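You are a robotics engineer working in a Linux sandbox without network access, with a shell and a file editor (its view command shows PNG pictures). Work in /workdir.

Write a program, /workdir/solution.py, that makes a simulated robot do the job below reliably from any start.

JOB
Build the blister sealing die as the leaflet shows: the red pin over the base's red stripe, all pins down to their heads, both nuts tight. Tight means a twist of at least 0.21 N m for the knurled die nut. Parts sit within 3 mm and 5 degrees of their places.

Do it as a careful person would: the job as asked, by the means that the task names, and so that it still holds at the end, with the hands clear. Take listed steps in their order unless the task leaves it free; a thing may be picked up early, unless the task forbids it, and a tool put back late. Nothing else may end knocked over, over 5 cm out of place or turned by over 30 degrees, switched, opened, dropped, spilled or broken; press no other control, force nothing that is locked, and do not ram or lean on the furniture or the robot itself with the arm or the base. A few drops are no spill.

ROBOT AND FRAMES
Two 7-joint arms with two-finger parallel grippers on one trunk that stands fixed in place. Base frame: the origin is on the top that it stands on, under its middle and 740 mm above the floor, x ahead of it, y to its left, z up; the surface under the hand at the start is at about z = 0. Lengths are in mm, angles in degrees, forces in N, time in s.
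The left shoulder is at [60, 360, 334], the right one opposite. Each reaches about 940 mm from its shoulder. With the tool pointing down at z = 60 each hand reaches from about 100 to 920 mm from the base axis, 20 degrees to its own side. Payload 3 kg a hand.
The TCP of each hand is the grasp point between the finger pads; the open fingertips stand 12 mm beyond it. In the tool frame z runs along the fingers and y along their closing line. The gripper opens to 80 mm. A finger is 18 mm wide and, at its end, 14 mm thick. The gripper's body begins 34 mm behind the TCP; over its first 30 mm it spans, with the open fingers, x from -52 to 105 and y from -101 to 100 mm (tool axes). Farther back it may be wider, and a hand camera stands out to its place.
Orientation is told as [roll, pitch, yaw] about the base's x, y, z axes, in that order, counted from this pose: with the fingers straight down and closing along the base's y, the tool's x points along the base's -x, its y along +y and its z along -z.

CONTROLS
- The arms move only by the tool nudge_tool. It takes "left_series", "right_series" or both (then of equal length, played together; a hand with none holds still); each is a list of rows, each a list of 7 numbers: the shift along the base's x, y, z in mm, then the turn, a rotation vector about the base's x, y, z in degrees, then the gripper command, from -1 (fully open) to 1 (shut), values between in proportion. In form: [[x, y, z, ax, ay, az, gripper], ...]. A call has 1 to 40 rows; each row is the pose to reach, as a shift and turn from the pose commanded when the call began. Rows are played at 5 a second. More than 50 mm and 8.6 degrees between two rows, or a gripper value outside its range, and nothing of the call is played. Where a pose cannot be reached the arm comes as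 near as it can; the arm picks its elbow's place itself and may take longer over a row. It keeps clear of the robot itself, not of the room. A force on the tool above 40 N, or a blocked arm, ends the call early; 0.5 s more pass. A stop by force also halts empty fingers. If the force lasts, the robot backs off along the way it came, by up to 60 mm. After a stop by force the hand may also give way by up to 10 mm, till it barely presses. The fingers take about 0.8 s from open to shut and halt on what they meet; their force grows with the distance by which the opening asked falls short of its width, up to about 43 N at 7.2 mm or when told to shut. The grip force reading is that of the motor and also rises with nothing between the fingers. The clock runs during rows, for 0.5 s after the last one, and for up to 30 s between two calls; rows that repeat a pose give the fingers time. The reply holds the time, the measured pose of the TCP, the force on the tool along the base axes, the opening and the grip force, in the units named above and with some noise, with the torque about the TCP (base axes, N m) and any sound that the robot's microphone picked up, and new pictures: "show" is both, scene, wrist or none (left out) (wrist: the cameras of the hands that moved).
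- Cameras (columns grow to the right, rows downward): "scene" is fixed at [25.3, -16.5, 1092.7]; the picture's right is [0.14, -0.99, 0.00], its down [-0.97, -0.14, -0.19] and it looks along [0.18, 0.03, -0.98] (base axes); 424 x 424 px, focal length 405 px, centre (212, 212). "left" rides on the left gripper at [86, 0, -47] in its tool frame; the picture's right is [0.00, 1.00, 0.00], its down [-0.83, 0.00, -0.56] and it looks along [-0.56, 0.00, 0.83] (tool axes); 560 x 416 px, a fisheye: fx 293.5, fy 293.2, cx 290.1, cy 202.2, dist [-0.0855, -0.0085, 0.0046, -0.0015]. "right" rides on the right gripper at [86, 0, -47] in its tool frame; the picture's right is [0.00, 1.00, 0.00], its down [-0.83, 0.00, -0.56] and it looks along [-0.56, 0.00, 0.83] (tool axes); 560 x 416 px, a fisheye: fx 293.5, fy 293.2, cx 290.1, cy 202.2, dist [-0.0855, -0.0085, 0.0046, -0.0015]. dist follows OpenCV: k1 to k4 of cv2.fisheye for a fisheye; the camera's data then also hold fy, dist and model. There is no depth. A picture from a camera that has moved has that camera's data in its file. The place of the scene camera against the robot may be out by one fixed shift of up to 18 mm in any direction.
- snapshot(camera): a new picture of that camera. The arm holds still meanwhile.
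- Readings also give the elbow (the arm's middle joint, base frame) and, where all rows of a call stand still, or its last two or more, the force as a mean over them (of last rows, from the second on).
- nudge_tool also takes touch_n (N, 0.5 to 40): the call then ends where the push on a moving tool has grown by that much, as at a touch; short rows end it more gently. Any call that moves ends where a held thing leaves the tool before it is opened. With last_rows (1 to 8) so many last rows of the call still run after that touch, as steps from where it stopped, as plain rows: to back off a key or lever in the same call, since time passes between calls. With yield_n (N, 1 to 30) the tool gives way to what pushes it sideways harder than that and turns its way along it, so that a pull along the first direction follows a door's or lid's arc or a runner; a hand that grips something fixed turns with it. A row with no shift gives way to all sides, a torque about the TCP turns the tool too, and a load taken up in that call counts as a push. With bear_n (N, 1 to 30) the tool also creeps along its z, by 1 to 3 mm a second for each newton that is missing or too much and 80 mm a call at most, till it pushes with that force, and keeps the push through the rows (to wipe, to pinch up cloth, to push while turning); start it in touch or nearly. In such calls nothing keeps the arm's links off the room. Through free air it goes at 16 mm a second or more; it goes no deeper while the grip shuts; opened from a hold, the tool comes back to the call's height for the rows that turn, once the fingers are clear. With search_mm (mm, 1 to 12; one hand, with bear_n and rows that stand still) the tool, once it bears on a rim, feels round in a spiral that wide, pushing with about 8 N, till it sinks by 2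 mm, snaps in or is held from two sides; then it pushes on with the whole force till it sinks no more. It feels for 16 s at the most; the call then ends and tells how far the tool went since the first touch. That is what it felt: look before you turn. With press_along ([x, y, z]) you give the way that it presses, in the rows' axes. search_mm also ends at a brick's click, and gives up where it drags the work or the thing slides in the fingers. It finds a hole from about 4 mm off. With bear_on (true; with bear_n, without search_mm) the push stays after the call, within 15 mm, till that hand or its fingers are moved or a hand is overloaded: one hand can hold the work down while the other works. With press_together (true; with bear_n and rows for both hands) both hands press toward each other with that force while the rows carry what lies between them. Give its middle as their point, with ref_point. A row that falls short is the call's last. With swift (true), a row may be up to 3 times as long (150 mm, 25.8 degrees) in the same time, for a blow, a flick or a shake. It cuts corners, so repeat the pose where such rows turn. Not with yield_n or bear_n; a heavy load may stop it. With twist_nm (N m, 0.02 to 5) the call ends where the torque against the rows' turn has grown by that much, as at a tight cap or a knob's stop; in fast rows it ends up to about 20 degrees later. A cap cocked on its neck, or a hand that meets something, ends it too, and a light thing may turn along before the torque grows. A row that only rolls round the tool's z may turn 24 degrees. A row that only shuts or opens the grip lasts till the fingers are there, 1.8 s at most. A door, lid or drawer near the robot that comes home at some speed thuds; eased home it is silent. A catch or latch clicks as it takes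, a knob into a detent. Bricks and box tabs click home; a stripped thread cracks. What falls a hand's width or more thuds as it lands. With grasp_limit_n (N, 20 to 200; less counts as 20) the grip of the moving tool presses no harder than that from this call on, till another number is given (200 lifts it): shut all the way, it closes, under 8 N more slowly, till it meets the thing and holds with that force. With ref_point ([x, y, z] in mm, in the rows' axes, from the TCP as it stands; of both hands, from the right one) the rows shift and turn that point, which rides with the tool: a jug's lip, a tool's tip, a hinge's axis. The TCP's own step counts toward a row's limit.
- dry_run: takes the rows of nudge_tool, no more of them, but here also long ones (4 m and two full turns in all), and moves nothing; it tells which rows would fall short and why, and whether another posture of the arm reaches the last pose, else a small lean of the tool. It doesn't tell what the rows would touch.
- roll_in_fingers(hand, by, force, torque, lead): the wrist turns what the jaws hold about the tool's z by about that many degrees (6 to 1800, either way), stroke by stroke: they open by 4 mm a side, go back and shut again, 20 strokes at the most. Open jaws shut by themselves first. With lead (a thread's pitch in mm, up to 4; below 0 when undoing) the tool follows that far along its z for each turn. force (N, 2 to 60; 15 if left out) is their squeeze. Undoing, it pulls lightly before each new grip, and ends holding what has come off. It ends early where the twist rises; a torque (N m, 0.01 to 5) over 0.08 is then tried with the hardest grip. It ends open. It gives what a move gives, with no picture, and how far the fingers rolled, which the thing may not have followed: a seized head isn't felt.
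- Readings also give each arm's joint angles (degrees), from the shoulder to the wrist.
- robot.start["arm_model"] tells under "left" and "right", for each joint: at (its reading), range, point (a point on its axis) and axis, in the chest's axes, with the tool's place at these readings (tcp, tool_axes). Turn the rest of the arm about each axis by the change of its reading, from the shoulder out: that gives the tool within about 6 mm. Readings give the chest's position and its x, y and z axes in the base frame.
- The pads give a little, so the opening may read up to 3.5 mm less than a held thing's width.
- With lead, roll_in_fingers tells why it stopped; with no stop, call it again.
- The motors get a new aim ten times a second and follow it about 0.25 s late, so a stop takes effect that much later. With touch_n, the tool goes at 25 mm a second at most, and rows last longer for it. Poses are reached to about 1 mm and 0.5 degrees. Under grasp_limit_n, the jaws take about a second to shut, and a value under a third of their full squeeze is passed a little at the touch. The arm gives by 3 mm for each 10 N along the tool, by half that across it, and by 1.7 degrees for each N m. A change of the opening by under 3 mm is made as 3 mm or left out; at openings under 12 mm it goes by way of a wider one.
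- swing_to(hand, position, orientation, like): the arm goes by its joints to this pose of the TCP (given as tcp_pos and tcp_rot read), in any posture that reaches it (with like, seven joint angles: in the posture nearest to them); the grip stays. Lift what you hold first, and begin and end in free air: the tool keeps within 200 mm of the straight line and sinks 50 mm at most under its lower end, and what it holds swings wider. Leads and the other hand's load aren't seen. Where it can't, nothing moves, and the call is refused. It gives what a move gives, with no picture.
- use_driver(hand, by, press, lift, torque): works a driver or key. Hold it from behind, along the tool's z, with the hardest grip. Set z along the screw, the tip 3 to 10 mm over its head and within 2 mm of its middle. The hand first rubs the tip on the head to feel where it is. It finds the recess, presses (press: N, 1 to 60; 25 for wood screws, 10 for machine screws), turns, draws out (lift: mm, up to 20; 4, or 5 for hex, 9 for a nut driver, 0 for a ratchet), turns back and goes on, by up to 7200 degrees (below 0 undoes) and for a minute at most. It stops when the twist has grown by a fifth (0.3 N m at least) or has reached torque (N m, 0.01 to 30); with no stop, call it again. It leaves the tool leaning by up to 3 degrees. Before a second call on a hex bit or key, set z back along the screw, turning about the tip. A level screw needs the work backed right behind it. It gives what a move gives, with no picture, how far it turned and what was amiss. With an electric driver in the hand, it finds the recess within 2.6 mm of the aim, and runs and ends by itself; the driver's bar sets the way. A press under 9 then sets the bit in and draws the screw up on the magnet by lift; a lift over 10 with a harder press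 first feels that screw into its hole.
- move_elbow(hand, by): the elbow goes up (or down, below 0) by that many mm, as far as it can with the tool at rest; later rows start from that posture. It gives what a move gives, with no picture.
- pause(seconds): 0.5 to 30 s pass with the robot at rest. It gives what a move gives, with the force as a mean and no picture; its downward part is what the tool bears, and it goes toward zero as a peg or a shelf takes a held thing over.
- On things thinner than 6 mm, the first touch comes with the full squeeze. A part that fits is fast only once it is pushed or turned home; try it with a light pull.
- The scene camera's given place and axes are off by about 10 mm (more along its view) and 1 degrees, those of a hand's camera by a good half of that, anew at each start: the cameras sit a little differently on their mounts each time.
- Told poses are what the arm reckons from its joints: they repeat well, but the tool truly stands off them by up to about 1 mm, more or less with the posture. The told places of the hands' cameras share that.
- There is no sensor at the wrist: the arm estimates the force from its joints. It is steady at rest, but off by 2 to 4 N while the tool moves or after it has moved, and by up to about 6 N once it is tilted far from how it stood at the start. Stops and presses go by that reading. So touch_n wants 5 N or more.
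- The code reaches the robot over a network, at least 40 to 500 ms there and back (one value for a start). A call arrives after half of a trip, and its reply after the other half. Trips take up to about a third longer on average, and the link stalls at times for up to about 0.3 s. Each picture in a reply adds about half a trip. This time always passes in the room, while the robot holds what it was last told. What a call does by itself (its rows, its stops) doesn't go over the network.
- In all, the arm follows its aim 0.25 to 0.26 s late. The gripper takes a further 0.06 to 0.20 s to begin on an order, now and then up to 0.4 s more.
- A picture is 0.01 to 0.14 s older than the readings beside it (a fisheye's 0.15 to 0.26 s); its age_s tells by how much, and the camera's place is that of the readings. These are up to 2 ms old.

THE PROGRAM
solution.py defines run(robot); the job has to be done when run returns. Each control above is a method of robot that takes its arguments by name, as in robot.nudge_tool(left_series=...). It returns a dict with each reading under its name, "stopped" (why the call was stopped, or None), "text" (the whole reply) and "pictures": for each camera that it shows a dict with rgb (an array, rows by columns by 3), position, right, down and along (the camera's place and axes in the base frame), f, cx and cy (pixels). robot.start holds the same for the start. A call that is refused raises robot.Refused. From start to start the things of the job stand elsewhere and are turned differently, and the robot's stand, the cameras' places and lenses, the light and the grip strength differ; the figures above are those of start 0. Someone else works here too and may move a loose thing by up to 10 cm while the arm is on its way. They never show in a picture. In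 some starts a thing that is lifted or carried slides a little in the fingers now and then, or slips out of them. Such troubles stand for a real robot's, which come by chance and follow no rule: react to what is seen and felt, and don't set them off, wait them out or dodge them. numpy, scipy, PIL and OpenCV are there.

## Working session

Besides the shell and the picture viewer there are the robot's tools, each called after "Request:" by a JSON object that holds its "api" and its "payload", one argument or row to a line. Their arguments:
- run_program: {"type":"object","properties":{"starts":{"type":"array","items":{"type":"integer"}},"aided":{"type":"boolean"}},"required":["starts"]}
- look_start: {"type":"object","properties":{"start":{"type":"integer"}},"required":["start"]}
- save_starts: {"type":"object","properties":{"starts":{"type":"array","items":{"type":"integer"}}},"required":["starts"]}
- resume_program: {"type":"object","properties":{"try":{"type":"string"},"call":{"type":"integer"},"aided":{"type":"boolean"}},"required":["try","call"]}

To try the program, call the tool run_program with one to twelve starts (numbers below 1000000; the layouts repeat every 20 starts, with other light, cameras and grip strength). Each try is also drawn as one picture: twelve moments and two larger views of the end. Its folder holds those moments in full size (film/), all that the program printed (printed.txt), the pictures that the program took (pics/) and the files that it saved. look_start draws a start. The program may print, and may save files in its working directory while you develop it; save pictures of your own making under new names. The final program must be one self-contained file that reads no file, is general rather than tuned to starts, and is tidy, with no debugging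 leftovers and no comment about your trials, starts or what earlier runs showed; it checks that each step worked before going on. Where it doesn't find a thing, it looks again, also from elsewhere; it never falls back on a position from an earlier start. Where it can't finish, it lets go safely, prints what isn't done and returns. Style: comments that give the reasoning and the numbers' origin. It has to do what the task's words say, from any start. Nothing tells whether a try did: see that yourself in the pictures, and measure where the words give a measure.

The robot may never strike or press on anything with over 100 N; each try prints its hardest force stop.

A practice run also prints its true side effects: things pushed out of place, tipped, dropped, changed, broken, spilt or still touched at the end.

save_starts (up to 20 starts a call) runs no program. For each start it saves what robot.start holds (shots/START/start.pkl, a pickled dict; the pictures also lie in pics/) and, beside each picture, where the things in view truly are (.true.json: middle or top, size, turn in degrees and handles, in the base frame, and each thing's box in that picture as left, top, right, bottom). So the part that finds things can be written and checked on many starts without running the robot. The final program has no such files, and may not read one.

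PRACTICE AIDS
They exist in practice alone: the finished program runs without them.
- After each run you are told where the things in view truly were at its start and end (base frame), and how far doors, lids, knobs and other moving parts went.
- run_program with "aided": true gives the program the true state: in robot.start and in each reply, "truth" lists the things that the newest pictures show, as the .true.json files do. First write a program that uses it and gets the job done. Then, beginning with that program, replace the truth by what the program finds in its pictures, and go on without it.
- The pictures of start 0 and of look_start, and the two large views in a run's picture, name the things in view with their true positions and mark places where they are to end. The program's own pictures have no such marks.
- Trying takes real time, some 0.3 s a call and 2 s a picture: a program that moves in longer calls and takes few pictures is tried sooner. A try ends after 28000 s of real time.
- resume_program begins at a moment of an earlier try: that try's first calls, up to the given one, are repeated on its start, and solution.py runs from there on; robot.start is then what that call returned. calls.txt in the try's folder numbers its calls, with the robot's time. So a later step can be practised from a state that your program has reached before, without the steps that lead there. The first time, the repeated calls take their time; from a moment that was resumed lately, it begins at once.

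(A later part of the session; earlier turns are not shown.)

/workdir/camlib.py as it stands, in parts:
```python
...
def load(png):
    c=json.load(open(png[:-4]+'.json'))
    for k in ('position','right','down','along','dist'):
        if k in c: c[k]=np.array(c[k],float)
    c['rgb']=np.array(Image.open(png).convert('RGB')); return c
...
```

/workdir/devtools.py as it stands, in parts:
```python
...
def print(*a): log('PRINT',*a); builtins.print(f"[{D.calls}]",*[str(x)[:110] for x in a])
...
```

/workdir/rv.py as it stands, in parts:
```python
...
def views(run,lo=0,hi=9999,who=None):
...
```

```bash
cd /workdir && cat devconf.py devtools.py rv.py sv.py lg.sh tstock.py mk.sh; ls runs | tail -30
```

```text
DROP_P={'nut':0.75}; MAX_DROPS=4; TIGHTEN=False; SEED=3; FRUITLESS=0; RESUME=None; UNSCREW=0.3


# ======================= dev logging =======================
import pickle, builtins, time, traceback, resource, random
LOG=open("log.txt","w"); META=open("views.pkl","wb")
np.set_printoptions(suppress=True,linewidth=220,precision=1)
class D: calls=0; t=0.0; truth=[]; job=None; fuse=None; drops=0; rng=None; dry=0
def log(*a): builtins.print(f"[{D.calls} {D.t:.0f}s]",*a,file=LOG,flush=True)
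def print(*a): log('PRINT',*a); builtins.print(f"[{D.calls}]",*[str(x)[:110] for x in a])
def ps(p):
    if p is None: return 'None'
    return f"{p.p} tilt {p.tilt:.1f}"+(f" az {bearing(p.axis):.0f}" if p.tilt>3 else '')+f" yaw {bearing(p.R[:,0]):.1f}"
def tp(p):
    r=Rotation.from_matrix(p.R@TOOL_DOWN).as_euler('xyz',degrees=True); return f"{p.p} rpy {r}"
def tru(kind,near):
    n={'brass pin':'brass','red pin':'red stop'}.get(kind.name,kind.name.split()[0])
    c=[t for t in D.truth if n in t['name']]
    if not c: return 'truth -'
    t=min(c,key=lambda t:length(vec(t['centre'])-near))
    c=vec(t['centre']); 
    if kind.shape is PLATE: c[2]-=kind.band[0]/-2*-1
    return f"truth {c} tilt {t.get('tilt')} yaw {t['yaw']} ERR {near-c}"
class Spy:
    def __init__(s,r): s.r=r; s.start=r.start; s.Refused=r.Refused
    def __getattr__(s,n):
        f=getattr(s.r,n)
        def g(**k):
            h=k.get('hand') or ('left' if 'left_series' in k else 'right'); hand=D.job and D.job.active
            if n=='nudge_tool' and D.fuse is not None and hand and hand.load:
                rows=k[h+'_series']; cut=int(D.fuse/0.2); D.fuse-=0.2*len(rows)+0.5
                if 'touch_n' in k or 'bear_n' in k: D.fuse=None
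                elif cut<len(rows)+1:
                    cut=max(min(cut,len(rows)),0); rows=(rows+[rows[-1]]*4)[:cut+3]
                    rows=[r[:6]+[1-(hand.opening+9)/40 if i>=cut else r[6]] for i,r in enumerate(rows)]
                    f(**{h+'_series':rows},show='none'); D.calls+=1; D.fuse=None; D.drops+=1
                    log('FORCED DROP',hand.load.kind.name); k={h+'_series':[[0,0,0,0,0,0,1]],'show':'none'}
            r=f(**k); D.calls+=1; D.t=r.get('time',D.t)
            if n=='snapshot': D.truth=r.get('truth',[])
            if n=='dry_run':
                if 'every row' not in r['text']: log('  dry',r['text'][:170])
            elif n not in('pause','snapshot'):
                o={a:b for a,b in k.items() if a not in('show','left_series','right_series','hand','like','position','orientation')}
                x=' | '.join(l for l in r['text'].split('\n') if not l.startswith(('left_','right_','chest','time','stopped','truth')) and 'joints allow' not in l)[:200]
                log('    ',n[:5],h[0],len(k.get(h+'_series',[])),o or '',vec(r[h+'_tcp_pos']),vec(r[h+'_tcp_rot']),'F',vec(r[h+'_wrist_force']),'Tz',r[h+'_ft_torque'][2],'w',r[h+'_grip_width'],'q',','.join(str(round(q)) for q in r[h+'_joint angles']),('STOP '+r['stopped'][:95]) if r['stopped'] else '',x)
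            return r
        return g
_look=Hand.look
def look(h):
    v=_look(h); v.call=D.calls
    pickle.dump(dict(call=D.calls,hand=h.side,p=h.pose.p,R=h.pose.R,width=h.opening,mount=h.mount_error,truth=D.truth,who=[f.name for f in traceback.extract_stack()[-7:-1]],
        load=h.load and (h.load.kind.name,h.held.p,h.held.R)),META); META.flush()
    return v
Hand.look=look
def after(owner,name,show):
    f=getattr(owner,name) if owner else globals()[name]
    def g(*a,**k):
        t=time.process_time(); r=f(*a,**k); s=show(r,*a)
        if s: log(name,s,f'cpu {time.process_time()-t:.1f}')
        return r
    setattr(owner,name,g) if owner else globals().__setitem__(name,g)
def mid(k,p): return p.apply(k.shape.middle)
after(None,'calibrate',lambda r,*a:f"mount {r[0]} base {ps(r[1])} q {r[2]:.2f} from {a[1].p}")
after(None,'find_plate',lambda r,v,k,h:f"{k.name} {ps(r)} {r and tru(k,mid(k,r))}")
after(None,'fit_plate',lambda r,v,k,g:len(v)==2 and f"{k.name} {r[0]:.2f} {ps(r[1])} {tru(k,mid(k,r[1]))}")
after(None,'fit_turned',lambda r,v,k,f,c,rad,*a:rad<15 and f"{k.name} {r[0]:.2f} {ps(r[1])} {tru(k,mid(k,r[1]))}")
after(None,'find_turned',lambda r,p,k,*a:f"{k.name} "+' '.join(f"{t.score:.2f}@{t.middle.round().astype(int)}/{t.pose.tilt:.0f}" for t in r[:6]))
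after(None,'fit_held',lambda r,v,k,h:f"{k.name} change {r.p-h.p} {apart(r,h)[1]:.1f}deg; world {ps(v.tool@r)} {tru(k,mid(k,v.tool@r))}")
after(None,'fit_seated',lambda r,v,k,s,d:f"{k.name} n={len(v)} {r[0]:.2f} off {r[1].p-s.p} tilt {r[1].tilt:.1f} {tru(k,mid(k,r[1]))}")
after(Job,'take_stock',lambda r,j,*a:'\n      '+'\n      '.join(f"{t.kind.name} {ps(t.pose)}" for t in [*j.fixtures.values(),*j.loose])+'\n     ')
after(Job,'within_reach',lambda r,j,t,g,s,p:r and f"PLAN {t.kind.name} at {ps(t.pose)} -> {g.hand.side} cost {g.cost:.1f}+{p.cost:.1f} grasp {tp(g.pose)} place {tp(p.part@g.held.inverse())} short {p.short:.1f} {'' if s.on_base else 'REST'}")
after(Job,'lower',lambda r,j,h,s,p:f"{s.kind.name} ok={r} over seat {(h.pose@h.held).p-p.part.p}")
after(Job,'takes_twist',lambda r,*a:f"{r}")
NAMED={n:v for n,v in globals().items() if isinstance(v,(Kind,Slab,Turned))}
class Dump(pickle.Pickler):
    def persistent_id(s,o):
        if isinstance(o,Spy): return 'robot'
        if isinstance(o,itertools.cycle): return 'cycle'
        if isinstance(o,(Kind,Slab,Turned)): return next(n for n,v in NAMED.items() if v is o)
        if isinstance(o,type) and o in (Pose,Thing,Seat,Hand,Job): return 'class '+o.__name__
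def load_job(path,robot):
    class Load(pickle.Unpickler):
        def persistent_load(s,n): return robot if n=='robot' else itertools.cycle(SURVEY_SHIFTS) if n=='cycle' else globals()[n.split()[-1]]
    return Load(open(path,'rb')).load()
def dumping(name):
    f=getattr(Job,name)
    def g(j,*a,**k):
        D.job=j
        with open(f"state_{name}_{D.calls}.pkl",'wb') as o: Dump(o).dump(j)
        log('STATE',name); return f(j,*a,**k)
    setattr(Job,name,g)
dumping('recover'); dumping('next_action')
Thing.score=1.0
class Enough(Exception): pass
_next=Job.next_action
def next_action(j):
    if RESUME and len(RESUME)>3 and len(j.built)+len(j.tight)>=RESUME[3]: raise Enough
    return _next(j)
Job.next_action=next_action
_pick=Job.pick
def pick(j,thing,grasp):
    D.fuse=D.rng.uniform(0.6,5.5) if D.rng.random()<DROP_P.get(thing.kind.name,DROP_P.get('all',0)) and D.drops<MAX_DROPS else None
    return _pick(j,thing,grasp)
Job.pick=pick
_tighten=Job.tighten
Job.tighten=lambda j,seat:_tighten(j,seat) if TIGHTEN or D.unscrew else j.tight.add(seat)
_build=Job.build
def build(j):
    _build(j)
    if D.unscrew and not j.open_seats():
        log('UNSCREW TEST'); seat=j.seats[-1]
        try:
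            for _ in range(8):
                if seat in j.built: j.unscrew(seat)
        except Trouble as t: print(t); j.recover()
        log('UNSCREW DONE',seat in j.built); _build(j)
Job.build=build
_run=run
def run(robot):
    global RESUME
    if isinstance(RESUME,list):
        def off(r):
            j=load_job(f"/workdir/runs/{r[0]}/state_{r[1]}_{r[2]}.pkl",None)
            return sum(length(h.pose.p-robot.start[h.side+'_tcp_pos']) for h in j.hands)
        RESUME=min(RESUME,key=off); log('RESUME',RESUME,off(RESUME))
    D.rng=random.Random(SEED+int(sum(robot.start['left_tcp_pos'])*10))
    D.unscrew=D.rng.random()<globals().get('UNSCREW',0); D.drops=99*D.unscrew
    try:
        if 'PROBE' in globals(): return PROBE(Spy(robot))
        if not RESUME: return _run(Spy(robot))
        D.job=job=load_job(f"/workdir/runs/{RESUME[0]}/state_{RESUME[1]}_{RESUME[2]}.pkl",Spy(robot))
        job.__dict__.setdefault('turns',Counter()); job.__dict__.update(globals().get('SET',{})); job.__dict__.setdefault('fruitless',FRUITLESS); job.__dict__.setdefault('dismantling',False)
        if PAPER in job.fixtures and job.fixtures[PAPER].pose.p[0]<0: del job.fixtures[PAPER]
        try:
            if RESUME[1]=='recover': job.recover()
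            job.build()
        except Trouble as t: print(t)
        except Enough: pass
        job.leave()
    except Exception: log(traceback.format_exc()); raise
    finally: log('END cpu',round(time.process_time()),'MB',resource.getrusage(resource.RUSAGE_SELF).ru_maxrss//1000)
# load the views of a run: views(run) -> list of View with .meta
from dev import *
import json,os
def views(run,lo=0,hi=9999,who=None):
    f=open(f'/workdir/runs/{run}/views.pkl','rb'); M=[]
    while True:
        try: M.append(pickle.load(f))
        except EOFError: break
    P=[p for p in sorted(glob.glob(f'/workdir/runs/{run}/pics/*.png'),key=lambda p:int(os.path.basename(p).split('_')[0])) if not os.path.basename(p).startswith('000')]
    assert len(P)>=len(M),(len(P),len(M))
    out=[]
    for m,p in zip(M,P):
        if not lo<=m["call"]<=hi or (who and who not in m["who"]): continue
        j=json.load(open(p[:-4]+'.json')); j['rgb']=np.array(Image.open(p).convert('RGB'))
        v=View(j,Pose(m['p'],m['R']),m['width'],m['mount']); v.meta=m; v.file=p; out.append(v)
    return out
def crop(v,point,size=60,out=240):
    u=v.project(vec(point)[None])[0]; im=cv2.getRectSubPix(v.rgb,(size,size),(float(u[0]),float(u[1])))
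    return cv2.resize(im,(out,out),interpolation=cv2.INTER_CUBIC)
import re
def stock(run,call):
    """things of the last take_stock at or before this call (fixtures only), from the log"""
    txt=open(f'/workdir/runs/{run}/log.txt').read(); out={}
    for m in re.finditer(r'\[(\d+) \d+s\] take_stock \n((?:      .*\n)+)',txt):
        if int(m[1])>call and out: break
        for l in m[2].split('\n'):
            k={'leaflet':PAPER,'tray':GREY_TRAY,'rack':WHITE_RACK,'base':BLUE_BASE}.get(l.split('[')[0].strip())
            if k: out[k]=Thing(k,Pose(vec([float(x) for x in l.split('[')[1].split(']')[0].split()]),turn(UP,float(l.split('yaw')[1]))))
    T=list(out.values()); b=out[BLUE_BASE].pose
    for s in (-1,1): T.append(Thing(WOODEN_STAND,Pose([b.p[0]-20,b.p[1]+s*335,16],b.R)))
    return T+[Thing(STEEL_STUD,b@Pose(vec(s,0))) for s in STUD_HOLES]
def truth_of(V):
    T={}
    for v in V:
        for t in v.meta['truth']: T[(t['name'],round(t['centre'][0]),round(t['centre'][1]))]=t
    return list(T.values())
def plates_of(T):
    return [Thing(CAVITY_PLATE if 'cav' in t['name'] else GASKET,Pose(vec(t['centre'][:2],t['centre'][2]+t['size'][2]/2),turn(UP,t['yaw']))) for t in T if 'cavity' in t['name'] or 'gasket' in t['name']]
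# sv.py run lo hi x y z [size]: crops of views round a point
from rv import *
import sys
run,lo,hi=sys.argv[1],int(sys.argv[2]),int(sys.argv[3]); p=vec([float(x) for x in sys.argv[4:7]]); size=int(sys.argv[7]) if len(sys.argv)>7 else 100
V=[v for v in views(run,lo,hi) if v.sees(v.project(p[None]))[0]]
V=sorted(V,key=lambda v:-vantage(v,p))[:8]
ims=[]
for v in V:
    im=crop(v,p,size,300); cv2.putText(im,str(v.meta['call']),(4,14),0,0.5,(255,255,0),1); ims.append(im)
while len(ims)%4: ims.append(np.zeros_like(ims[0]))
Image.fromarray(np.vstack([np.hstack(ims[i:i+4]) for i in range(0,len(ims),4)])).save('v/a.png')
for t in truth_of(V):
    if length(vec(t['centre'])-p)<80: print(t['name'],t['centre'],t.get('tilt'),t['yaw'],t['size'])
#!/bin/sh
# lg.sh run from to : compact log between call numbers
awk -v a=$2 -v b=$3 'match($0,/^\[[0-9]+/){n=substr($0,2,RLENGTH-1)+0} n>=a&&n<=b' runs/$1/log.txt | sed -E 's/stopped in row/row/; s/the force on the tool//; s/ stops so far.*//; s/ cpu [0-9.]+//; s/\((left|right) hand\)://; s/changed by as much.*/touch/; s/ Tz [-0-9.]+//; s/ q [-0-9,]+//; s/nudge //; s/ [0-9]+s\]/]/; s/ +/ /g; s/\[ /[/g; s/; the commanded.*//; s/head pan, tilt.*//' | cut -c1-${4:-200}
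# tstock.py part nparts [filter]: replay take_stock of recorded recoveries
from rv import *
import sys,builtins
NAMED={n:v for n,v in globals().items() if isinstance(v,(Kind,Slab,Turned))}
Thing.score=1.0
def load_job(path):
    class Load(pickle.Unpickler):
        def persistent_load(s,n): return None if n=='robot' else itertools.cycle(SURVEY_SHIFTS) if n=='cycle' else globals()[n.split()[-1]]
    return Load(open(path,'rb')).load()
def states(run,name): return sorted(int(p.split('_')[-1][:-4]) for p in glob.glob(f'/workdir/runs/{run}/state_{name}_*.pkl'))
def kind_of(t):
    n=t['name']
    return BRASS_PIN if 'brass' in n else RED_PIN if 'red stop' in n else DIE_NUT if 'nut' in n else DIE_SPACER if 'spacer' in n else GASKET if 'gasket' in n else CAVITY_PLATE if 'cavity' in n else None
def cases(pattern):
    for d in sorted(glob.glob('/workdir/runs/'+pattern)):
        run=os.path.basename(d); nxt=states(run,'next_action'); txt=open(d+'/log.txt').read()
        for n in states(run,'recover'):
            m=[k for k in nxt if k>n]
            if m and re.search(rf'\[{n} \d+s\] PRINT the [a-z ]+ slipped',txt): yield run,n,m[0]
if __name__=='__main__':
  part,parts=int(sys.argv[1]),int(sys.argv[2]); _ft=find_turned; FOUND={}
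  def find_turned(plan,kind,*a):
    r=_ft(plan,kind,*a); FOUND[kind]=[(t.score,t) for t in r]; return r
  import dev; dev.find_turned=find_turned
  for i,(run,n,m) in enumerate(cases(sys.argv[3] if len(sys.argv)>3 else '0[12][0-9]_start*')):
    if i%parts!=part: continue
    job=load_job(f'runs/{run}/state_recover_{n}.pkl'); after=load_job(f'runs/{run}/state_next_action_{m}.pkl')
    job.built={job.seats[after.seats.index(s)]:t for s,t in after.built.items()}
    job.fixtures[PAPER]=load_job(f"runs/{run}/state_next_action_{states(run,'next_action')[0]}.pkl").fixtures[PAPER]; leaf=job.fixtures[PAPER].pose
    V=views(run,n,m); t0=time.process_time(); FOUND.clear(); job.take_stock(V); cpu=time.process_time()-t0
    T=[t for t in truth_of(V) if kind_of(t)]; out=[]
    if length(job.fixtures[PAPER].pose.p-leaf.p)>8: out.append(f'leaflet {job.fixtures[PAPER].pose.p}')
    used=[]
    for t in T:
        k=kind_of(t); c=vec(t['centre'])
        if any(b.kind is k and length((b.middle-c)[:2])<6 and abs(b.middle[2]-c[2])<9 for b in job.built.values()): continue
        c[2]+=-k.band[0]/2 if k.shape is PLATE else 0
        L=[l for l in job.loose if l.kind is k]; l=min(L,key=lambda l:length(l.middle-c)) if L else None
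        sc=[s for s,f in FOUND.get(k,[]) if length(f.middle-c)<15]
        false=max([s for s,f in FOUND.get(k,[]) if all(length(f.middle-vec(u['centre']))>15 for u in T)]+[0])
        tilt=t.get('tilt') or 0
        dt=l and min(abs(l.pose.tilt-tilt),abs(180-l.pose.tilt-tilt) if k is DIE_SPACER else 999)
        bad=l is None or length(l.middle-c)>4.5 or dt>14
        if bad or tilt>5: out.append(f"{'BAD ' if bad else ''}{k.name}@{c.astype(int)}/{tilt} err {l and length(l.middle-c):.1f} dt {dt:.0f} s {max(sc+[0]):.2f} f {false:.2f}" if l else f'BAD {k.name} {c} none')
    print(run[4:],n,f'{cpu:.0f}s',re.sub(r'\s+',' ',' | '.join(out)).replace('[ ','['),flush=True)
#!/bin/sh
cd /workdir; cat src/*.py devconf.py devtools.py > solution.py; python -m pyflakes solution.py 2>/dev/null | head; python -c "import ast;ast.parse(open('/workdir/solution.py').read())"; cat devconf.py
027_start38
027_start39
028_start21
028_start22
028_start25
028_start27
028_start30
028_start31
028_start32
028_start41
029_start42
029_start43
029_start46
029_start48
029_start49
029_start50
029_start51
029_start53
029_start56
029_start57
030_start40
030_start44
030_start45
030_start47
030_start52
030_start54
030_start55
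030_start58
030_start59
030_start61
```

```bash
cd /workdir && cat dev.py && cat > t14.py <<'EOF'
# upright vs upside-down fits of nuts in close views
from rv import *
import sys
def metas(run):
    f=open(f'/workdir/runs/{run}/views.pkl','rb'); M=[]
    while True:
        try: M.append(pickle.load(f))
        except EOFError: return M
for d in sorted(glob.glob('runs/0[23]*_start*')):
    run=os.path.basename(d)
    if not os.path.exists(d+'/views.pkl'): continue
    M=metas(run); last=None; out=[]
    for m in M:
        for t in m['truth']:
            if 'nut' in t['name'] and (t.get('tilt') or 0)>150:
                k=(round(t['centre'][0]/5),round(t['centre'][1]/5))
                if k!=last: out.append(f"{m['call']}:{t['centre']} {t['tilt']}")
                last=k
    if out: print(run,out[:10])
EOF
ulimit -v 3000000; timeout 300 python t14.py
```

```text
import glob,pickle,sys,time
from PIL import Image
for f in sorted(glob.glob('/workdir/src/*.py')): exec(compile(open(f).read(),f,'exec'))
np.set_printoptions(suppress=True,linewidth=200,precision=2)
DATA=sorted(glob.glob('/workdir/runs/00[78]_start*/data.pkl'),key=lambda s:int(s.split('start')[1].split('/')[0]))
def loadset(f):
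    L=pickle.load(open(f,'rb'))
    for e in L: e['v']=View(e['pic'],Pose(e['pos'],tool(e['rot'][2],e['rot'][1],e['rot'][0])),e['width'],np.zeros(6))
    T={}
    for e in L:
        for t in e['truth']: T[(t['name'],round(t['centre'][0]/20),round(t['centre'][1]/20))]=t
    return L,list(T.values())
def draw(v,items,scale=2,crop=None,mask=False):
    im=v.rgb.copy()
    if mask: im[v.free==0]//=2
    im=cv2.resize(im,None,fx=scale,fy=scale,interpolation=cv2.INTER_CUBIC)
    allp=[]
    for shape,pose in items:
        p,px,n=outline_in(v,shape,pose); allp.append(px)
        for u in px: cv2.circle(im,tuple(np.int32(((u+.5)*scale-.5)*8)),8,(255,0,255),-1,cv2.LINE_AA,3)
    if crop:
        c=np.vstack(allp); c=(c.mean(0) if len(c) else np.array([280,200]))*scale
        im=cv2.getRectSubPix(im,(crop,crop),(float(int(c[0])),float(int(c[1]))))
    return im
def grid(ims,cols,out='/workdir/v/a.png'):
    h=max(i.shape[0] for i in ims); w=max(i.shape[1] for i in ims); rows=(len(ims)+cols-1)//cols
    W=np.zeros((h*rows,w*cols,3),np.uint8)
    for k,i in enumerate(ims): W[k//cols*h:k//cols*h+i.shape[0],k%cols*w:k%cols*w+i.shape[1]]=np.clip(i,0,255)
    Image.fromarray(W).save(out)
def calset(f):
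    L,T=loadset(f); pl=[t for t in T if 'cavity' in t['name']][0]; B={}
    P0=Pose([pl['centre'][0]+20,pl['centre'][1]-335,12],turn(UP,-90))
    for h in ('left','right'):
        V=[e['v'] for e in L if e['hand']==h and e['tag'] in('cal',)]
        x,B[h],q=calibrate(V,P0); B[h+'x']=x; B[h+'q']=q
        for e in L:
            if e['hand']==h: e['v'].correct(x)
    B['true']=P0
    return L,T,B
def loadrun(f):
    L=pickle.load(open(f,'rb'))
    for e in L: e['v']=View(e['pic'],Pose(e['pos'],tool(e['rot'][2],e['rot'][1],e['rot'][0])),e['width'],e['mount'])
    return L
029_start43 ['464:[442.0, -56.0, 8.0] 180']
030_start45 ['462:[237.0, -118.0, 63.0] 180', '551:[277.0, -82.0, 63.0] 180', '762:[521.0, 371.0, 8.0] 180', '843:[250.0, 88.0, 99.0] 180', '867:[249.0, 87.0, 99.0] 180', '877:[250.0, 88.0, 63.0] 180']
030_start55 ['572:[328.0, -242.0, 8.0] 180']
030_start59 ['430:[448.0, -189.0, 8.0] 180', '513:[453.0, -191.0, 8.0] 180']
```

```bash
cd /workdir && ./lg.sh 030_start45 440 880 190 | grep -v -E "^\[[0-9]+\] +(l|r|swing) " | grep -v "^ " | grep -v -E "dry|find_turned" | head -80
```

```text
[447] within_reach PLAN nut at [359.8 -200.9 3.5] tilt 0.0 yaw 0.0 -> left cost -0.2+0.4 grasp [359.8 -200.9 19.5] rpy [0. 10. -45.] place [251.8 -147.5 79.9] rpy [0. 10. -44.5] short 0.0 
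[456] FORCED DROP nut
[457] PRINT the nut slipped out of the fingers
[457] STATE recover
[490] fit_seated nut n=5 0.07 off [-0.7 -1.9 -1.5] tilt 0.6 truth [237. -118. 63.] tilt 180 yaw 141.0 ERR [12.1 204.6 -0.6]
[490] fit_seated nut n=5 0.07 off [-1.8 1.8 -1.6] tilt 0.4 truth [237. -118. 63.] tilt 180 yaw 141.0 ERR [12.9 -27.7 -0.7]
[490] fit_seated brass pin n=5 0.50 off [0.2 0.3 -0.1] tilt 0.8 truth [294. -69. 55.] tilt 0 yaw -157.0 ERR [1.2 0.4 0.8]
[490] fit_seated brass pin n=5 0.52 off [0.6 0.3 -0.3] tilt 0.4 truth [294. 11. 55.] tilt 0 yaw 25.0 ERR [0.9 0.2 0.6]
[490] fit_seated brass pin n=5 0.66 off [0.2 0.7 -0.1] tilt 0.7 truth [206. -29. 55.] tilt 0 yaw 12.0 ERR [0.9 -0.3 0.8]
[490] fit_seated red pin n=5 0.63 off [0. 0.6 0. ] tilt 0.4 truth [250. -101. 55.] tilt 0 yaw -46.0 ERR [1.3 0.1 0.9]
[518] take_stock 
[518] STATE next_action
[522] within_reach PLAN nut at [238.4 -117.3 53.7] tilt 0.0 yaw 0.0 -> left cost 0.3+0.1 grasp [238.4 -117.3 69.7] rpy [0. 0. -120.] place [251.8 -147.5 79.9] rpy [0. 0. -44.5] short 0.0 
[531] within_reach PLAN nut at [238.6 -117.7 70.9] tilt 180.0 az -99 yaw -27.3 -> left cost 2.1+1.8 grasp [238.6 -117.7 73. ] rpy [0. -30. -105.] place [500. 404.1 18. ] rpy [-3.5 47.9 -93.1
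[538] within_reach PLAN nut at [238.8 -117.3 71.8] tilt 180.0 az -96 yaw -24.0 -> left cost 1.3+1.8 grasp [238.8 -117.3 73. ] rpy [0. -30. -105.] place [500. 405. 18.2] rpy [11.4 47.4 -79.8]
[546] FORCED DROP nut
[547] PRINT the nut slipped out of the fingers
[547] STATE recover
[579] fit_seated nut n=5 0.06 off [0.2 -0.6 -1.6] tilt 0.1 truth [277. -82. 63.] tilt 180 yaw 130.0 ERR [-27. 169.9 -0.7]
[579] fit_seated nut n=5 0.06 off [-1. 1.5 -2.1] tilt 0.3 truth [277. -82. 63.] tilt 180 yaw 130.0 ERR [-26.2 -64. -1.2]
[579] fit_seated brass pin n=5 0.38 off [0.4 -0.2 -0.4] tilt 0.3 truth [294. -70. 55.] tilt 0 yaw -148.0 ERR [1.6 0.7 0.5]
[579] fit_seated brass pin n=5 0.54 off [0.4 0.1 -0.3] tilt 0.4 truth [294. 11. 55.] tilt 0 yaw 25.0 ERR [0.9 0.1 0.6]
[579] fit_seated brass pin n=5 0.61 off [0.2 0.6 0. ] tilt 0.5 truth [206. -29. 55.] tilt 0 yaw 12.0 ERR [1. -0.4 0.9]
[579] fit_seated red pin n=5 0.68 off [0.5 0.3 0.2] tilt 0.8 truth [250. -101. 55.] tilt 0 yaw -44.0 ERR [1.9 -0. 1.1]
[607] take_stock 
[607] STATE next_action
[608] within_reach PLAN nut at [278.1 -82.2 53.9] tilt 0.0 yaw 0.0 -> right cost 0.1+0.1 grasp [278.1 -82.2 69.9] rpy [0. 0. 60.] place [250.7 88.8 78.8] rpy [0. 0. 180.] short 0.0 
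[618] within_reach PLAN nut at [277.4 -82.1 70.5] tilt 180.0 az -104 yaw -32.0 -> left cost 2.6+1.7 grasp [277.4 -82.1 73. ] rpy [0. -30. -120.] place [500. 403.8 18.5] rpy [2.5 48. -87.7] s
[626] within_reach PLAN nut at [278.3 -82. 71.7] tilt 180.0 az -113 yaw -41.9 -> left cost 1.4+1.8 grasp [278.3 -82. 73. ] rpy [0. -30. -120.] place [500. 404.9 17.8] rpy [-4. 47.9 -93.5] sh
[634] FORCED DROP nut
[635] PRINT the nut slipped out of the fingers
[635] STATE recover
[667] fit_seated nut n=5 0.07 off [0.6 -1.7 -2.1] tilt 0.3 truth -
[667] fit_seated nut n=5 0.06 off [-1.7 1.7 -1.6] tilt 0.2 truth -
[667] fit_seated brass pin n=5 0.54 off [0.9 -0.2 -0.2] tilt 0.9 truth -
[667] fit_seated brass pin n=5 0.56 off [0.4 0.2 -0.4] tilt 0.1 truth -
[667] fit_seated brass pin n=5 0.63 off [0.1 0.6 -0.1] tilt 0.3 truth -
[667] fit_seated red pin n=5 0.73 off [0.8 0.2 -0.2] tilt 0.6 truth -
[695] take_stock 
[695] STATE next_action
[699] within_reach PLAN nut at [350.6 -255.6 3.1] tilt 0.0 yaw 0.0 -> left cost 0.4+0.1 grasp [350.6 -255.6 19.1] rpy [0. 0. -45.] place [251.8 -147.5 79.9] rpy [0. 0. -44.5] short 0.0 
[708] within_reach PLAN nut at [351.7 -255.1 3.7] tilt 0.0 yaw 0.0 -> left cost -0.5+0.1 grasp [351.7 -255.1 19.7] rpy [0. 0. -45.] place [251.8 -147.5 79.9] rpy [0. 0. -44.5] short 0.0 
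[719] fit_held nut change [0.6 0.3 -0.6] 0.0deg; world [251. -147. 87.6] tilt 0.1 yaw 0.4 truth -
[724] lower nut ok=True over seat [-1.2 -0.5 -1. ]
[729] fit_seated nut n=1 0.88 off [-1.6 -0.2 5.8] tilt 0.8 truth -
[729] STATE next_action
[734] within_reach PLAN nut at [509.8 363.2 -1.7] tilt 0.0 yaw 0.0 -> left cost 0.3+0.6 grasp [509.8 363.2 14.3] rpy [0. 0. -45.] place [249.8 88.5 79.9] rpy [0. 0. -29.5] short 0.0 
[742] within_reach PLAN nut at [511.2 363.3 16.4] tilt 180.0 az -89 yaw -17.8 -> left cost 1.8+1.7 grasp [511.2 363.3 17.1] rpy [0. -30. -60.] place [500. 405.5 18.1] rpy [3.5 47.9 -86.8] sh
[751] within_reach PLAN nut at [511.1 362.9 16.2] tilt 180.0 az -98 yaw -26.8 -> left cost 1.3+1.8 grasp [511.1 362.9 17.1] rpy [0. -30. -60.] place [500. 405.3 17.7] rpy [-4.1 47.9 -93.7] s
[758] PRINT the nut slipped out of the fingers
[758] STATE recover
[791] fit_seated nut n=5 0.08 off [-1. -2.1 -1.7] tilt 0.2 truth [250. -148. 70.] tilt 0 yaw 104.0 ERR [-1.2 234.4 -7.8]
[791] fit_seated brass pin n=5 0.48 off [0.4 -0. 0. ] tilt 0.3 truth [294. -69. 55.] tilt 0 yaw -149.0 ERR [1.6 -0.2 0.9]
[791] fit_seated brass pin n=5 0.52 off [0.1 -0.2 -0. ] tilt 0.3 truth [294. 11. 55.] tilt 0 yaw 25.0 ERR [0.6 -0.3 0.9]
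[791] fit_seated brass pin n=5 0.65 off [0.1 0.2 0. ] tilt 0.4 truth [206. -29. 55.] tilt 0 yaw 12.0 ERR [0.8 -0.7 0.9]
[791] fit_seated red pin n=5 0.70 off [0.6 0.3 -0.1] tilt 0.4 truth [250. -101. 55.] tilt 0 yaw -44.0 ERR [2. -0.3 0.8]
[819] take_stock 
[819] STATE next_action
[823] within_reach PLAN nut at [522.4 371.5 -2. ] tilt 0.0 yaw 0.0 -> left cost 0.3+0.6 grasp [522.4 371.5 14. ] rpy [0. 0. -45.] place [249.8 88.5 79.9] rpy [0. 0. -29.5] short 0.0 
[831] within_reach PLAN nut at [521.9 371.8 -3.2] tilt 0.0 yaw 0.0 -> left cost -0.6+0.6 grasp [521.9 371.8 13.5] rpy [0. 0. -45.] place [249.8 88.5 80.6] rpy [0. 0. -29.5] short 0.0 
[843] fit_held nut change [-0.3 0.1 -0. ] 0.8deg; world [250.5 87.8 87.6] tilt 0.7 yaw 15.2 truth [250. 88. 99.] tilt 180 yaw 135.0 ERR [0.4 -0.2 -3.4]
[848] lower nut ok=False over seat [-0. -1.2 -7.9]
[855] fit_held nut change [0.1 0.1 -0.3] 0.1deg; world [249.7 88.7 87.4] tilt 0.0 yaw 0.2 truth [249. 89. 100.] tilt 180 yaw 125.0 ERR [0.7 -0.3 -4.6]
[860] lower nut ok=False over seat [1.9 -0.7 -6.5]
[867] fit_held nut change [-0.8 0.2 -0.5] 0.9deg; world [249.8 87.8 87.7] tilt 0.8 yaw -14.7 truth [249. 87. 99.] tilt 180 yaw 116.0 ERR [0.8 0.9 -3.3]
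[872] lower nut ok=True over seat [0.2 -0.5 -10.7]
[877] fit_seated nut n=1 0.39 off [0.8 0. -0.7] tilt 0.3 truth [250. 88. 63.] tilt 180 yaw -30.0 ERR [0.7 0.5 0.2]
[877] STATE next_action
```

```bash
cd /workdir && for a in "030_start55 560 760" "030_start59 420 700"; do echo == $a; ./lg.sh $a 190 | grep -v -E "^\[[0-9]+\] +(l|r|swing) " | grep -v "^ " | grep -v -E "dry|find_turned|STATE" | head -50; done
```

```text
== 030_start55 560 760
[567] FORCED DROP nut
[568] PRINT the nut slipped out of the fingers
[600] fit_seated nut n=5 0.07 off [-1.4 2. -0.4] tilt 0.2 truth [328. -242. 8.] tilt 180 yaw -110.0 ERR [-81. -4.4 55.3]
[600] fit_seated brass pin n=5 0.65 off [-0.3 -0. 0.6] tilt 0.7 truth [205. -129. 55.] tilt 0 yaw -151.0 ERR [-0.5 -1.1 1.4]
[600] fit_seated brass pin n=5 0.47 off [-0.2 -0.2 0.3] tilt 0.8 truth [293. -170. 55.] tilt 0 yaw -163.0 ERR [-0.6 -0.6 1.1]
[600] fit_seated brass pin n=5 0.52 off [-0.5 -0.3 0.2] tilt 0.2 truth [293. -90. 55.] tilt 0 yaw 109.0 ERR [-0.3 -1. 1. ]
[600] fit_seated red pin n=5 0.73 off [-0.6 -0.7 0.5] tilt 0.1 truth [249. -202. 55.] tilt 0 yaw -102.0 ERR [-1. -1.1 1.3]
[628] take_stock 
[632] within_reach PLAN nut at [327.4 -243.2 -1.7] tilt 0.0 yaw 0.0 -> left cost 1.0+0.2 grasp [327.4 -243.2 15.1] rpy [0. -10. -180.] place [248.4 -248.4 80.6] rpy [0. -10. -45.3] short 0.0
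[641] within_reach PLAN nut at [327.3 -243.3 16.8] tilt 180.0 az -119 yaw -47.6 -> left cost 3.3+2.1 grasp [327.3 -243.3 17.1] rpy [0. -30. -180.] place [476. 327.9 18.1] rpy [3.4 47.9 -87. 
[653] fit_held nut change [0.8 0. -0.8] 0.5deg; world [476.3 328.3 39.1] tilt 101.4 az 90 yaw 11.1 truth [476. 337. 37.] tilt 102 yaw -4.0 ERR [0.3 -0.9 0.5]
[656] lower nut ok=True over seat [0.2 -0.3 0.6]
[660] within_reach PLAN nut at [476. 328.2 18. ] tilt 102.0 az 90 yaw 11.7 -> left cost 1.3+1.5 grasp [476. 338.2 17.1] rpy [0. -30. -90.] place [476. 335.9 13.7] rpy [0. 43. -120.3] short 1
[669] within_reach PLAN nut at [483.2 301.4 1.1] tilt 1.6 yaw -4.2 -> left cost 0.0+0.1 grasp [483.3 301.7 17.1] rpy [0. 0. -60.] place [248.5 -248.5 79.7] rpy [0. 1. -41.1] short 0.0 
[678] within_reach PLAN nut at [483.7 302. 0.9] tilt 0.0 yaw 0.0 -> left cost -0.6+0.1 grasp [483.7 302. 16.9] rpy [0. 0. -60.] place [248.4 -248.4 79.7] rpy [0. 0. -45.3] short 0.0 
[684] FORCED DROP nut
[685] PRINT the nut slipped out of the fingers
[719] fit_seated nut n=5 0.08 off [-1.9 1.8 -1.1] tilt 0.3 truth [250. -12. 70.] tilt 0 yaw -31.0 ERR [-3.6 -234.6 -7.3]
[719] fit_seated brass pin n=5 0.65 off [-0.6 -0.2 0.8] tilt 0.4 truth [205. -129. 55.] tilt 0 yaw -151.0 ERR [-0.6 -1.3 1.6]
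[719] fit_seated brass pin n=5 0.48 off [-0.4 -0.2 0.5] tilt 0.8 truth [293. -170. 55.] tilt 0 yaw -163.0 ERR [-0.8 -0.7 1.2]
[719] fit_seated brass pin n=5 0.50 off [-0.4 -0.4 0.6] tilt 0.5 truth [293. -90. 55.] tilt 0 yaw 109.0 ERR [-0.4 -1.1 1.4]
[719] fit_seated red pin n=5 0.76 off [-0.7 -0.9 0.6] tilt 0.5 truth [249. -202. 55.] tilt 0 yaw -102.0 ERR [-1. -1.2 1.3]
[747] take_stock 
[751] within_reach PLAN nut at [481.6 302.2 0.5] tilt 0.0 yaw 0.0 -> left cost 0.3+0.1 grasp [481.6 302.2 16.5] rpy [0. 0. -60.] place [248.4 -248.4 79.7] rpy [0. 0. -45.3] short 0.0 
[759] within_reach PLAN nut at [482. 302.1 1. ] tilt 0.0 yaw 0.0 -> left cost -0.6+0.1 grasp [482. 302.1 17. ] rpy [0. 0. -60.] place [248.4 -248.4 79.7] rpy [0. 0. -45.3] short 0.0 
== 030_start59 420 700
[423] FORCED DROP nut
[424] PRINT the nut slipped out of the fingers
[458] fit_seated nut n=5 0.07 off [-1. -2.2 -1.9] tilt 0.2 truth [448. -189. 8.] tilt 180 yaw 116.0 ERR [-149.3 225.5 53.2]
[458] fit_seated nut n=5 0.06 off [-0.3 2.1 -1.1] tilt 0.1 truth [448. -189. 8.] tilt 180 yaw 116.0 ERR [-147.3 -6.2 54. ]
[458] fit_seated brass pin n=5 0.50 off [0.9 0.5 -0.3] tilt 0.5 truth [344. -119. 55.] tilt 0 yaw 105.0 ERR [1.3 0.3 -0.1]
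[458] fit_seated brass pin n=5 0.44 off [1.3 0.5 -0.2] tilt 0.4 truth [345. -39. 55.] tilt 0 yaw -169.0 ERR [0.3 0.4 -0.1]
[458] fit_seated brass pin n=5 0.58 off [0.8 -0.5 -0.5] tilt 0.2 truth [257. -80. 55.] tilt 0 yaw -89.0 ERR [0.2 -0. -0.3]
[458] fit_seated red pin n=5 0.76 off [1.7 -0.1 -0.2] tilt 0.8 truth [301. -151. 55.] tilt 0 yaw -66.0 ERR [1.2 -0.3 -0.1]
[486] take_stock 
[490] within_reach PLAN nut at [448.1 -188.6 15.6] tilt 180.0 az -114 yaw -42.5 -> right cost 1.7+0.1 grasp [448.1 -188.6 15.1] rpy [0. -10. 30.] place [500. -246. 15.6] rpy [0. -10. 65.6] s
[499] within_reach PLAN nut at [448.5 -188. 15.2] tilt 180.0 az -110 yaw -38.7 -> right cost 0.8+0.1 grasp [448.5 -188. 15.1] rpy [0. -10. 30.] place [500. -246. 15.9] rpy [0. -10. 61.8] sho
[507] FORCED DROP nut
[508] PRINT the nut slipped out of the fingers
[541] fit_seated nut n=5 0.07 off [0.4 -1.7 -2.1] tilt 0.2 truth [453. -191. 8.] tilt 180 yaw 122.0 ERR [-152.9 227.9 53. ]
[541] fit_seated nut n=5 0.05 off [-1.1 1.6 -1.2] tilt 0.2 truth [453. -191. 8.] tilt 180 yaw 122.0 ERR [-153.2 -4.8 54. ]
[541] fit_seated brass pin n=5 0.47 off [0.9 0.3 -0.3] tilt 0.4 truth [344. -119. 55.] tilt 0 yaw 105.0 ERR [1.3 0.2 -0.2]
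[541] fit_seated brass pin n=5 0.45 off [1.3 0.6 -0.1] tilt 0.6 truth [345. -39. 55.] tilt 0 yaw -169.0 ERR [0.2 0.5 0. ]
[541] fit_seated brass pin n=5 0.60 off [0.8 -0.5 -0.1] tilt 0.4 truth [257. -80. 55.] tilt 0 yaw -89.0 ERR [0.2 0.1 0. ]
[541] fit_seated red pin n=5 0.73 off [1.3 -0.1 -0.1] tilt 0.3 truth [301. -151. 55.] tilt 0 yaw -66.0 ERR [1. -0.3 0. ]
[569] take_stock 
[573] within_reach PLAN nut at [452.8 -191.2 -1.4] tilt 0.0 yaw 0.0 -> right cost 0.8+0.2 grasp [452.8 -191.2 15.1] rpy [0. -10. 30.] place [299.7 38.7 79.7] rpy [0. -10. -179.7] short 0.0 
[582] within_reach PLAN nut at [453.6 -190.5 15.1] tilt 180.0 az -116 yaw -44.1 -> right cost 3.6+1.5 grasp [453.6 -190.5 20. ] rpy [0. -30. 30.] place [568. -527.3 18.5] rpy [-1.2 48. 88.9]
[590] FORCED DROP nut
[591] PRINT the nut slipped out of the fingers
[624] fit_seated nut n=5 0.07 off [-0.7 -2.3 -1.8] tilt 0.3 truth -
[624] fit_seated nut n=5 0.05 off [-0. 1.8 -1.3] tilt 0.1 truth -
[624] fit_seated brass pin n=5 0.41 off [1. 0.2 -0.6] tilt 0.6 truth -
[624] fit_seated brass pin n=5 0.44 off [1.6 0.8 -0.9] tilt 0.6 truth -
[624] fit_seated brass pin n=5 0.61 off [0.8 -0.5 -1. ] tilt 0.2 truth -
[624] fit_seated red pin n=5 0.75 off [1.6 -0.6 -0.8] tilt 1.0 truth -
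[652] take_stock 
[656] within_reach PLAN nut at [405.8 -417.6 3.2] tilt 0.0 yaw 0.0 -> right cost 1.2+0.1 grasp [405.8 -417.6 19.2] rpy [0. 0. 30.] place [299.7 38.7 79.1] rpy [0. 0. -179.7] short 0.0 
[664] within_reach PLAN nut at [406.4 -416.9 3.8] tilt 0.0 yaw 0.0 -> right cost 0.1+0.1 grasp [406.4 -416.9 19.8] rpy [0. 0. 45.] place [299.7 38.7 79.1] rpy [0. 0. -179.7] short 0.0 
[676] fit_held nut change [-0.5 -0.1 0.5] 0.4deg; world [298.9 38.3 86.4] tilt 0.9 yaw 135.1 truth -
[681] lower nut ok=True over seat [0.5 -0.8 -1. ]
[686] fit_seated nut n=1 0.89 off [1. -0.3 6.3] tilt 0.3 truth -
[687] within_reach PLAN nut at [487.4 -456.9 -1.6] tilt 0.0 yaw 0.0 -> right cost 0.3+1.4 grasp [487.4 -456.9 15.1] rpy [0. 10. 30.] place [301. -197.3 79.9] rpy [0. 10. 120.3] short 0.0 
[696] within_reach PLAN nut at [487.6 -456.6 15.6] tilt 180.0 az -123 yaw -51.1 -> right cost 2.0+1.5 grasp [487.6 -456.6 17.1] rpy [0. -30. 45.] place [568. -530.7 18.3] rpy [7.8 47.7 97. ]
```

```bash
cd /workdir && ./lg.sh 030_start45 751 759 220; echo; ./lg.sh 030_start59 696 800 200 | grep -v -E "dry|find_turned|STATE" | head -70
```

```text
[751] within_reach PLAN nut at [511.1 362.9 16.2] tilt 180.0 az -98 yaw -26.8 -> left cost 1.3+1.8 grasp [511.1 362.9 17.1] rpy [0. -30. -60.] place [500. 405.3 17.7] rpy [-4.1 47.9 -93.7] short 0.0 REST
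[752] l 1 [511.5 363.1 61.7] [0.3 -30. -60.1] F [-0.9 -0.3 -2.7] w 41.9 
[753] l 1 {'grasp_limit_n': 200} [511.5 363.1 61.7] [0.3 -30. -60.1] F [-0.9 -0.2 -2.7] w 41.9 
[754] l 1 [512. 362.7 49. ] [0.3 -30.1 -60.2] F [-1.7 -1. -1.8] w 41.9 
[755] l 8 {'touch_n': 7} [511.6 362.8 17.1] [0.3 -30. -60.1] F [-2.6 -0.1 -1.6] w 41.9 
[756] l 1 {'grasp_limit_n': 20} [511.6 362.8 17.1] [0.3 -30.1 -60.1] F [-2.7 -0.6 -1.8] w 28.6 
[757] l 3 [511. 363. 36.8] [0.2 -30.1 -60.1] F [-1.4 -0.9 -2.1] w 28.6 
[758] l 2 [511. 362.1 82.2] [0.3 -29.9 -60.1] F [-1.8 0.1 -2.6] w 20.1 STOP row 2 the held thing left the tool
[758] PRINT the nut slipped out of the fingers
[758] STATE recover

[696] within_reach PLAN nut at [487.6 -456.6 15.6] tilt 180.0 az -123 yaw -51.1 -> right cost 2.0+1.5 grasp [487.6 -456.6 17.1] rpy [0. -30. 45.] place [568. -530.7 18.3] rpy [7.8 47.7 97. ] short 0.0
[697] r 1 [486.3 -457.6 78.3] [0. 10.4 30.1] F [1.4 1.2 -0.7] w 79.8 
[698] r 9 [487. -457.3 132.4] [-0.2 -29.9 45.3] F [1.4 1.3 -0.7] w 79.8 
[701] r 2 [487.1 -457.5 79.9] [-0.1 -29.9 45.3] F [2.1 2. 1. ] w 79.8 
[702] r 1 [487. -457.7 62. ] [-0.1 -29.9 45.2] F [1.2 2.1 2.1] w 79.8 
[705] within_reach PLAN nut at [487.8 -456.2 16. ] tilt 180.0 az -95 yaw -23.3 -> right cost 1.3+1.6 grasp [487.8 -456.2 17.1] rpy [0. -30. 45.] place [568. -531.1 17.7] rpy [-8.6 47.6 82.3] short 0.8
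[706] r 1 [486.9 -457.6 62. ] [-0.1 -29.8 45.2] F [1.3 2. 2.1] w 41.7 
[707] r 1 {'grasp_limit_n': 200} [486.9 -457.6 62. ] [-0.1 -29.8 45.2] F [1.3 2.1 2.1] w 41.7 
[708] r 1 [487.7 -456.6 48.9] [-0.1 -29.9 45.3] F [1.9 1.2 1. ] w 41.7 
[709] r 8 {'touch_n': 7} [487.4 -456.8 16.8] [-0.1 -29.9 45.2] F [0.2 1.2 0.2] w 41.7 
[710] r 1 {'grasp_limit_n': 20} [487.3 -456.9 16.6] [-0.1 -29.9 45.2] F [0.9 1. 0.6] w 29.1 
[711] r 3 [486.9 -456.8 37.1] [-0.1 -29.8 45.3] F [1.6 1.5 -1.2] w 29.1 
[712] r 2 [487.1 -456.8 81.4] [-0.1 -29.8 45.3] F [1.3 2.6 -2.2] w 29.1 
[713] r 16 [567.8 -531.9 85.4] [-8.2 48.3 82.9] F [0.8 1.3 -0.7] w 29.1 
[714] r 2 [567.1 -532.7 37.9] [-8.2 48.2 82.9] F [0.2 1.5 -0.8] w 29.1 
[716] fit_held nut change [0.3 -0.4 0.1] 0.3deg; world [567.3 -533.2 37.4] tilt 101.3 az -90 yaw 3.3 truth [567. -541. 37.] tilt 102 yaw -173.0 ERR [0.3 -0. -1.2]
[717] r 1 [567.4 -532.6 29.9] [-8.4 47.6 82.7] F [-0.5 1.6 0.4] w 29.1 
[718] r 2 [567.1 -532.4 22.9] [-8.3 47.7 82.7] F [0.2 0.9 0.1] w 29.1 
[719] r 3 {'touch_n': 6} [567.2 -532.6 17.7] [-8.4 47.7 82.7] F [-0.2 0.7 1.6] w 29.1 
[719] lower nut ok=True over seat [-0.4 -1.1 -0.5]
[720] r 1 {'grasp_limit_n': 200} [567.6 -532.4 18.2] [-8.3 47.7 82.7] F [1.3 0.2 2.3] w 41.7 
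[721] r 3 [564.6 -532.3 37.2] [-8.4 47.7 82.7] F [1. 2.8 -1.7] w 42.0 
[722] r 1 [564.4 -532.4 62.5] [-8.3 47.7 82.7] F [1.2 0.1 -1.6] w 42.0 
[723] within_reach PLAN nut at [568. -532.2 17.4] tilt 102.0 az -90 yaw 3.3 -> right cost 1.7+1.5 grasp [568. -542.2 17.1] rpy [0. -30. 89.9] place [385.4 313.8 13.7] rpy [0. 43. -164.2] short 1.6 RES
[724] r 1 [565.3 -532.6 84.8] [-8.4 47.7 82.6] F [-0.1 1.9 -0.8] w 80.1 
[725] r 16 [567.9 -543. 132.8] [-0.4 -29.9 90.2] F [3. 1.7 0.1] w 80.1 
[728] r 2 [567.5 -543.2 80.3] [-0.3 -29.9 90.1] F [2.4 1.4 1.3] w 80.1 
[729] r 1 [567.3 -542.9 62.2] [-0.3 -29.9 90.1] F [0.7 2.5 1.8] w 80.1 
[731] PRINT the nut is not where it was seen
[733] r 1 [567.5 -543. 80.1] [-0.3 -29.9 90.1] F [2.1 1.3 0.5] w 80.1 
[734] r 8 [567.7 -539.7 190.6] [0.2 10.1 110.7] F [1.5 2.3 -0.9] w 80.1 
[738] r 19 [568.4 -540.5 189.9] [0. 10.1 25.6] F [-0.6 0. 0.2] w 80.1 
[742] r 18 [567.5 -541.3 189.9] [0.1 10.4 -59.4] F [0. 1. -0.5] w 80.1 
[746] r 20 [430.6 -141.5 174. ] [0.3 22.1 -12.2] F [1.5 0.5 2.3] w 80.1 
[747] r 5 [350.7 -80.4 170.3] [-0.3 25.1 0.1] F [2.2 -0.6 0.2] w 80.1 
[751] r 14 [302.3 -83.7 190.2] [-0.1 10.5 -55. ] F [2.7 0.5 0. ] w 80.1 
[755] r 11 [302.2 -80.4 130. ] [0.1 0.1 0.3] F [3. 1. -0.3] w 80.1 
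[759] r 13 [302.5 -76.9 189.9] [-0.1 10.1 55.4] F [0.9 1.3 -0.6] w 80.1 
[763] r 7 [297.3 -49.3 219.8] [0. 20.2 95.3] F [0.2 -0.4 -1.1] w 80.1 
[765] fit_seated nut n=5 0.05 off [0.2 1.7 -1.1] tilt 0.1 truth [300. 38. 70.] tilt 0 yaw -89.0 ERR [1.2 -233.6 -7.9]
[765] fit_seated brass pin n=5 0.46 off [1.1 0.3 -0.3] tilt 1.0 truth [344. -119. 55.] tilt 0 yaw 105.0 ERR [1.3 0.1 -0.1]
[765] fit_seated brass pin n=5 0.46 off [1.4 0.6 -0.4] tilt 0.4 truth [345. -39. 55.] tilt 0 yaw -169.0 ERR [0.4 0.5 -0.2]
[765] fit_seated brass pin n=5 0.61 off [0.7 -0.7 0.1] tilt 0.5 truth [257. -80. 55.] tilt 0 yaw -89.0 ERR [0.1 -0.1 0.2]
[765] fit_seated red pin n=5 0.75 off [1.3 -0.2 -0.3] tilt 0.2 truth [301. -151. 55.] tilt 0 yaw -66.0 ERR [1.1 -0.5 -0.2]
[767] r 19 [489.6 -271.1 379.9] [0. 5.5 0.1] F [0.6 1.8 0.1] w 80.1 
[771] r 5 [429.3 -361.1 320.7] [0.3 28. 0.4] F [2.6 1. 0.5] w 80.1 
[775] r 17 [409.6 29.1 319.8] [0. 28.4 0.3] F [1.8 -1. 1.8] w 80.1 
[778] r 20 [465.1 -424.5 386.9] [-0.1 9.6 0.4] F [1.5 0.8 -0.9] w 80.1 
[779] r 10 [369.6 -560.6 420.1] [0.2 0.3 0.1] F [1.9 2.2 -1.5] w 80.1 
[780] swing r 0 [369.9 -560. 419.6] [-0.1 -0.1 0.1] F [1.8 1.5 0.1] w 80.1 
[782] l 20 [492.2 220.3 381.8] [0.3 4.6 0.2] F [-2.2 0.4 -1.5] w 79.5 
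[783] l 1 [490. 199.8 380.3] [0.1 4.8 0.2] F [-0.2 -0.2 -1.7] w 79.5 
[787] l 5 [429.6 279.7 320.2] [0.1 27.9 0.1] F [-2.3 1. -1.8] w 79.5 
[791] l 15 [409.5 -90.3 320.1] [0.3 28. 0.2] F [-0.6 0.6 -1.7] w 79.5 
[793] take_stock 
 leaflet [455.6 30.7 0. ] tilt 0.0 yaw -85.5
 tray [401.1 -341.2 12. ] tilt 0.0 yaw -85.4
 rack [410.9 170.2 30. ] tilt 0.0 yaw -89.2
 base [300.4 -78.9 12.4] tilt 0.0 yaw -89.4
 nut [567.8 -529.4 14.8] tilt 90.0 az -90 yaw 0.2
 
[794] l 20 [489.4 389.2 382.5] [-0.2 10.3 -0.2] F [-2. 0.5 -1.9] w 79.5 
[795] l 12 [369.6 559.9 420.1] [0.2 -0.2 0. ] F [-1.5 -0.2 -2. ] w 79.5 
[796] swing l 0 [369.8 559.8 420.2] [0.2 0. 0. ] F [-1. -0.5 -1.7] w 79.5 
[797] within_reach PLAN nut at [567.8 -529.4 14.8] tilt 90.0 az -90 yaw 0.2 -> right cost 0.7+2.3 grasp [567.9 -539.6 15.1] rpy [-0. -10. 90.2] place [478.7 388.4 13.5] rpy [-0. 51. -150.] short 1.4 R
[798] r 18 [567.8 -539.1 130.6] [0. -9.8 90. ] F [1. 1.2 0.7] w 80.1 
```

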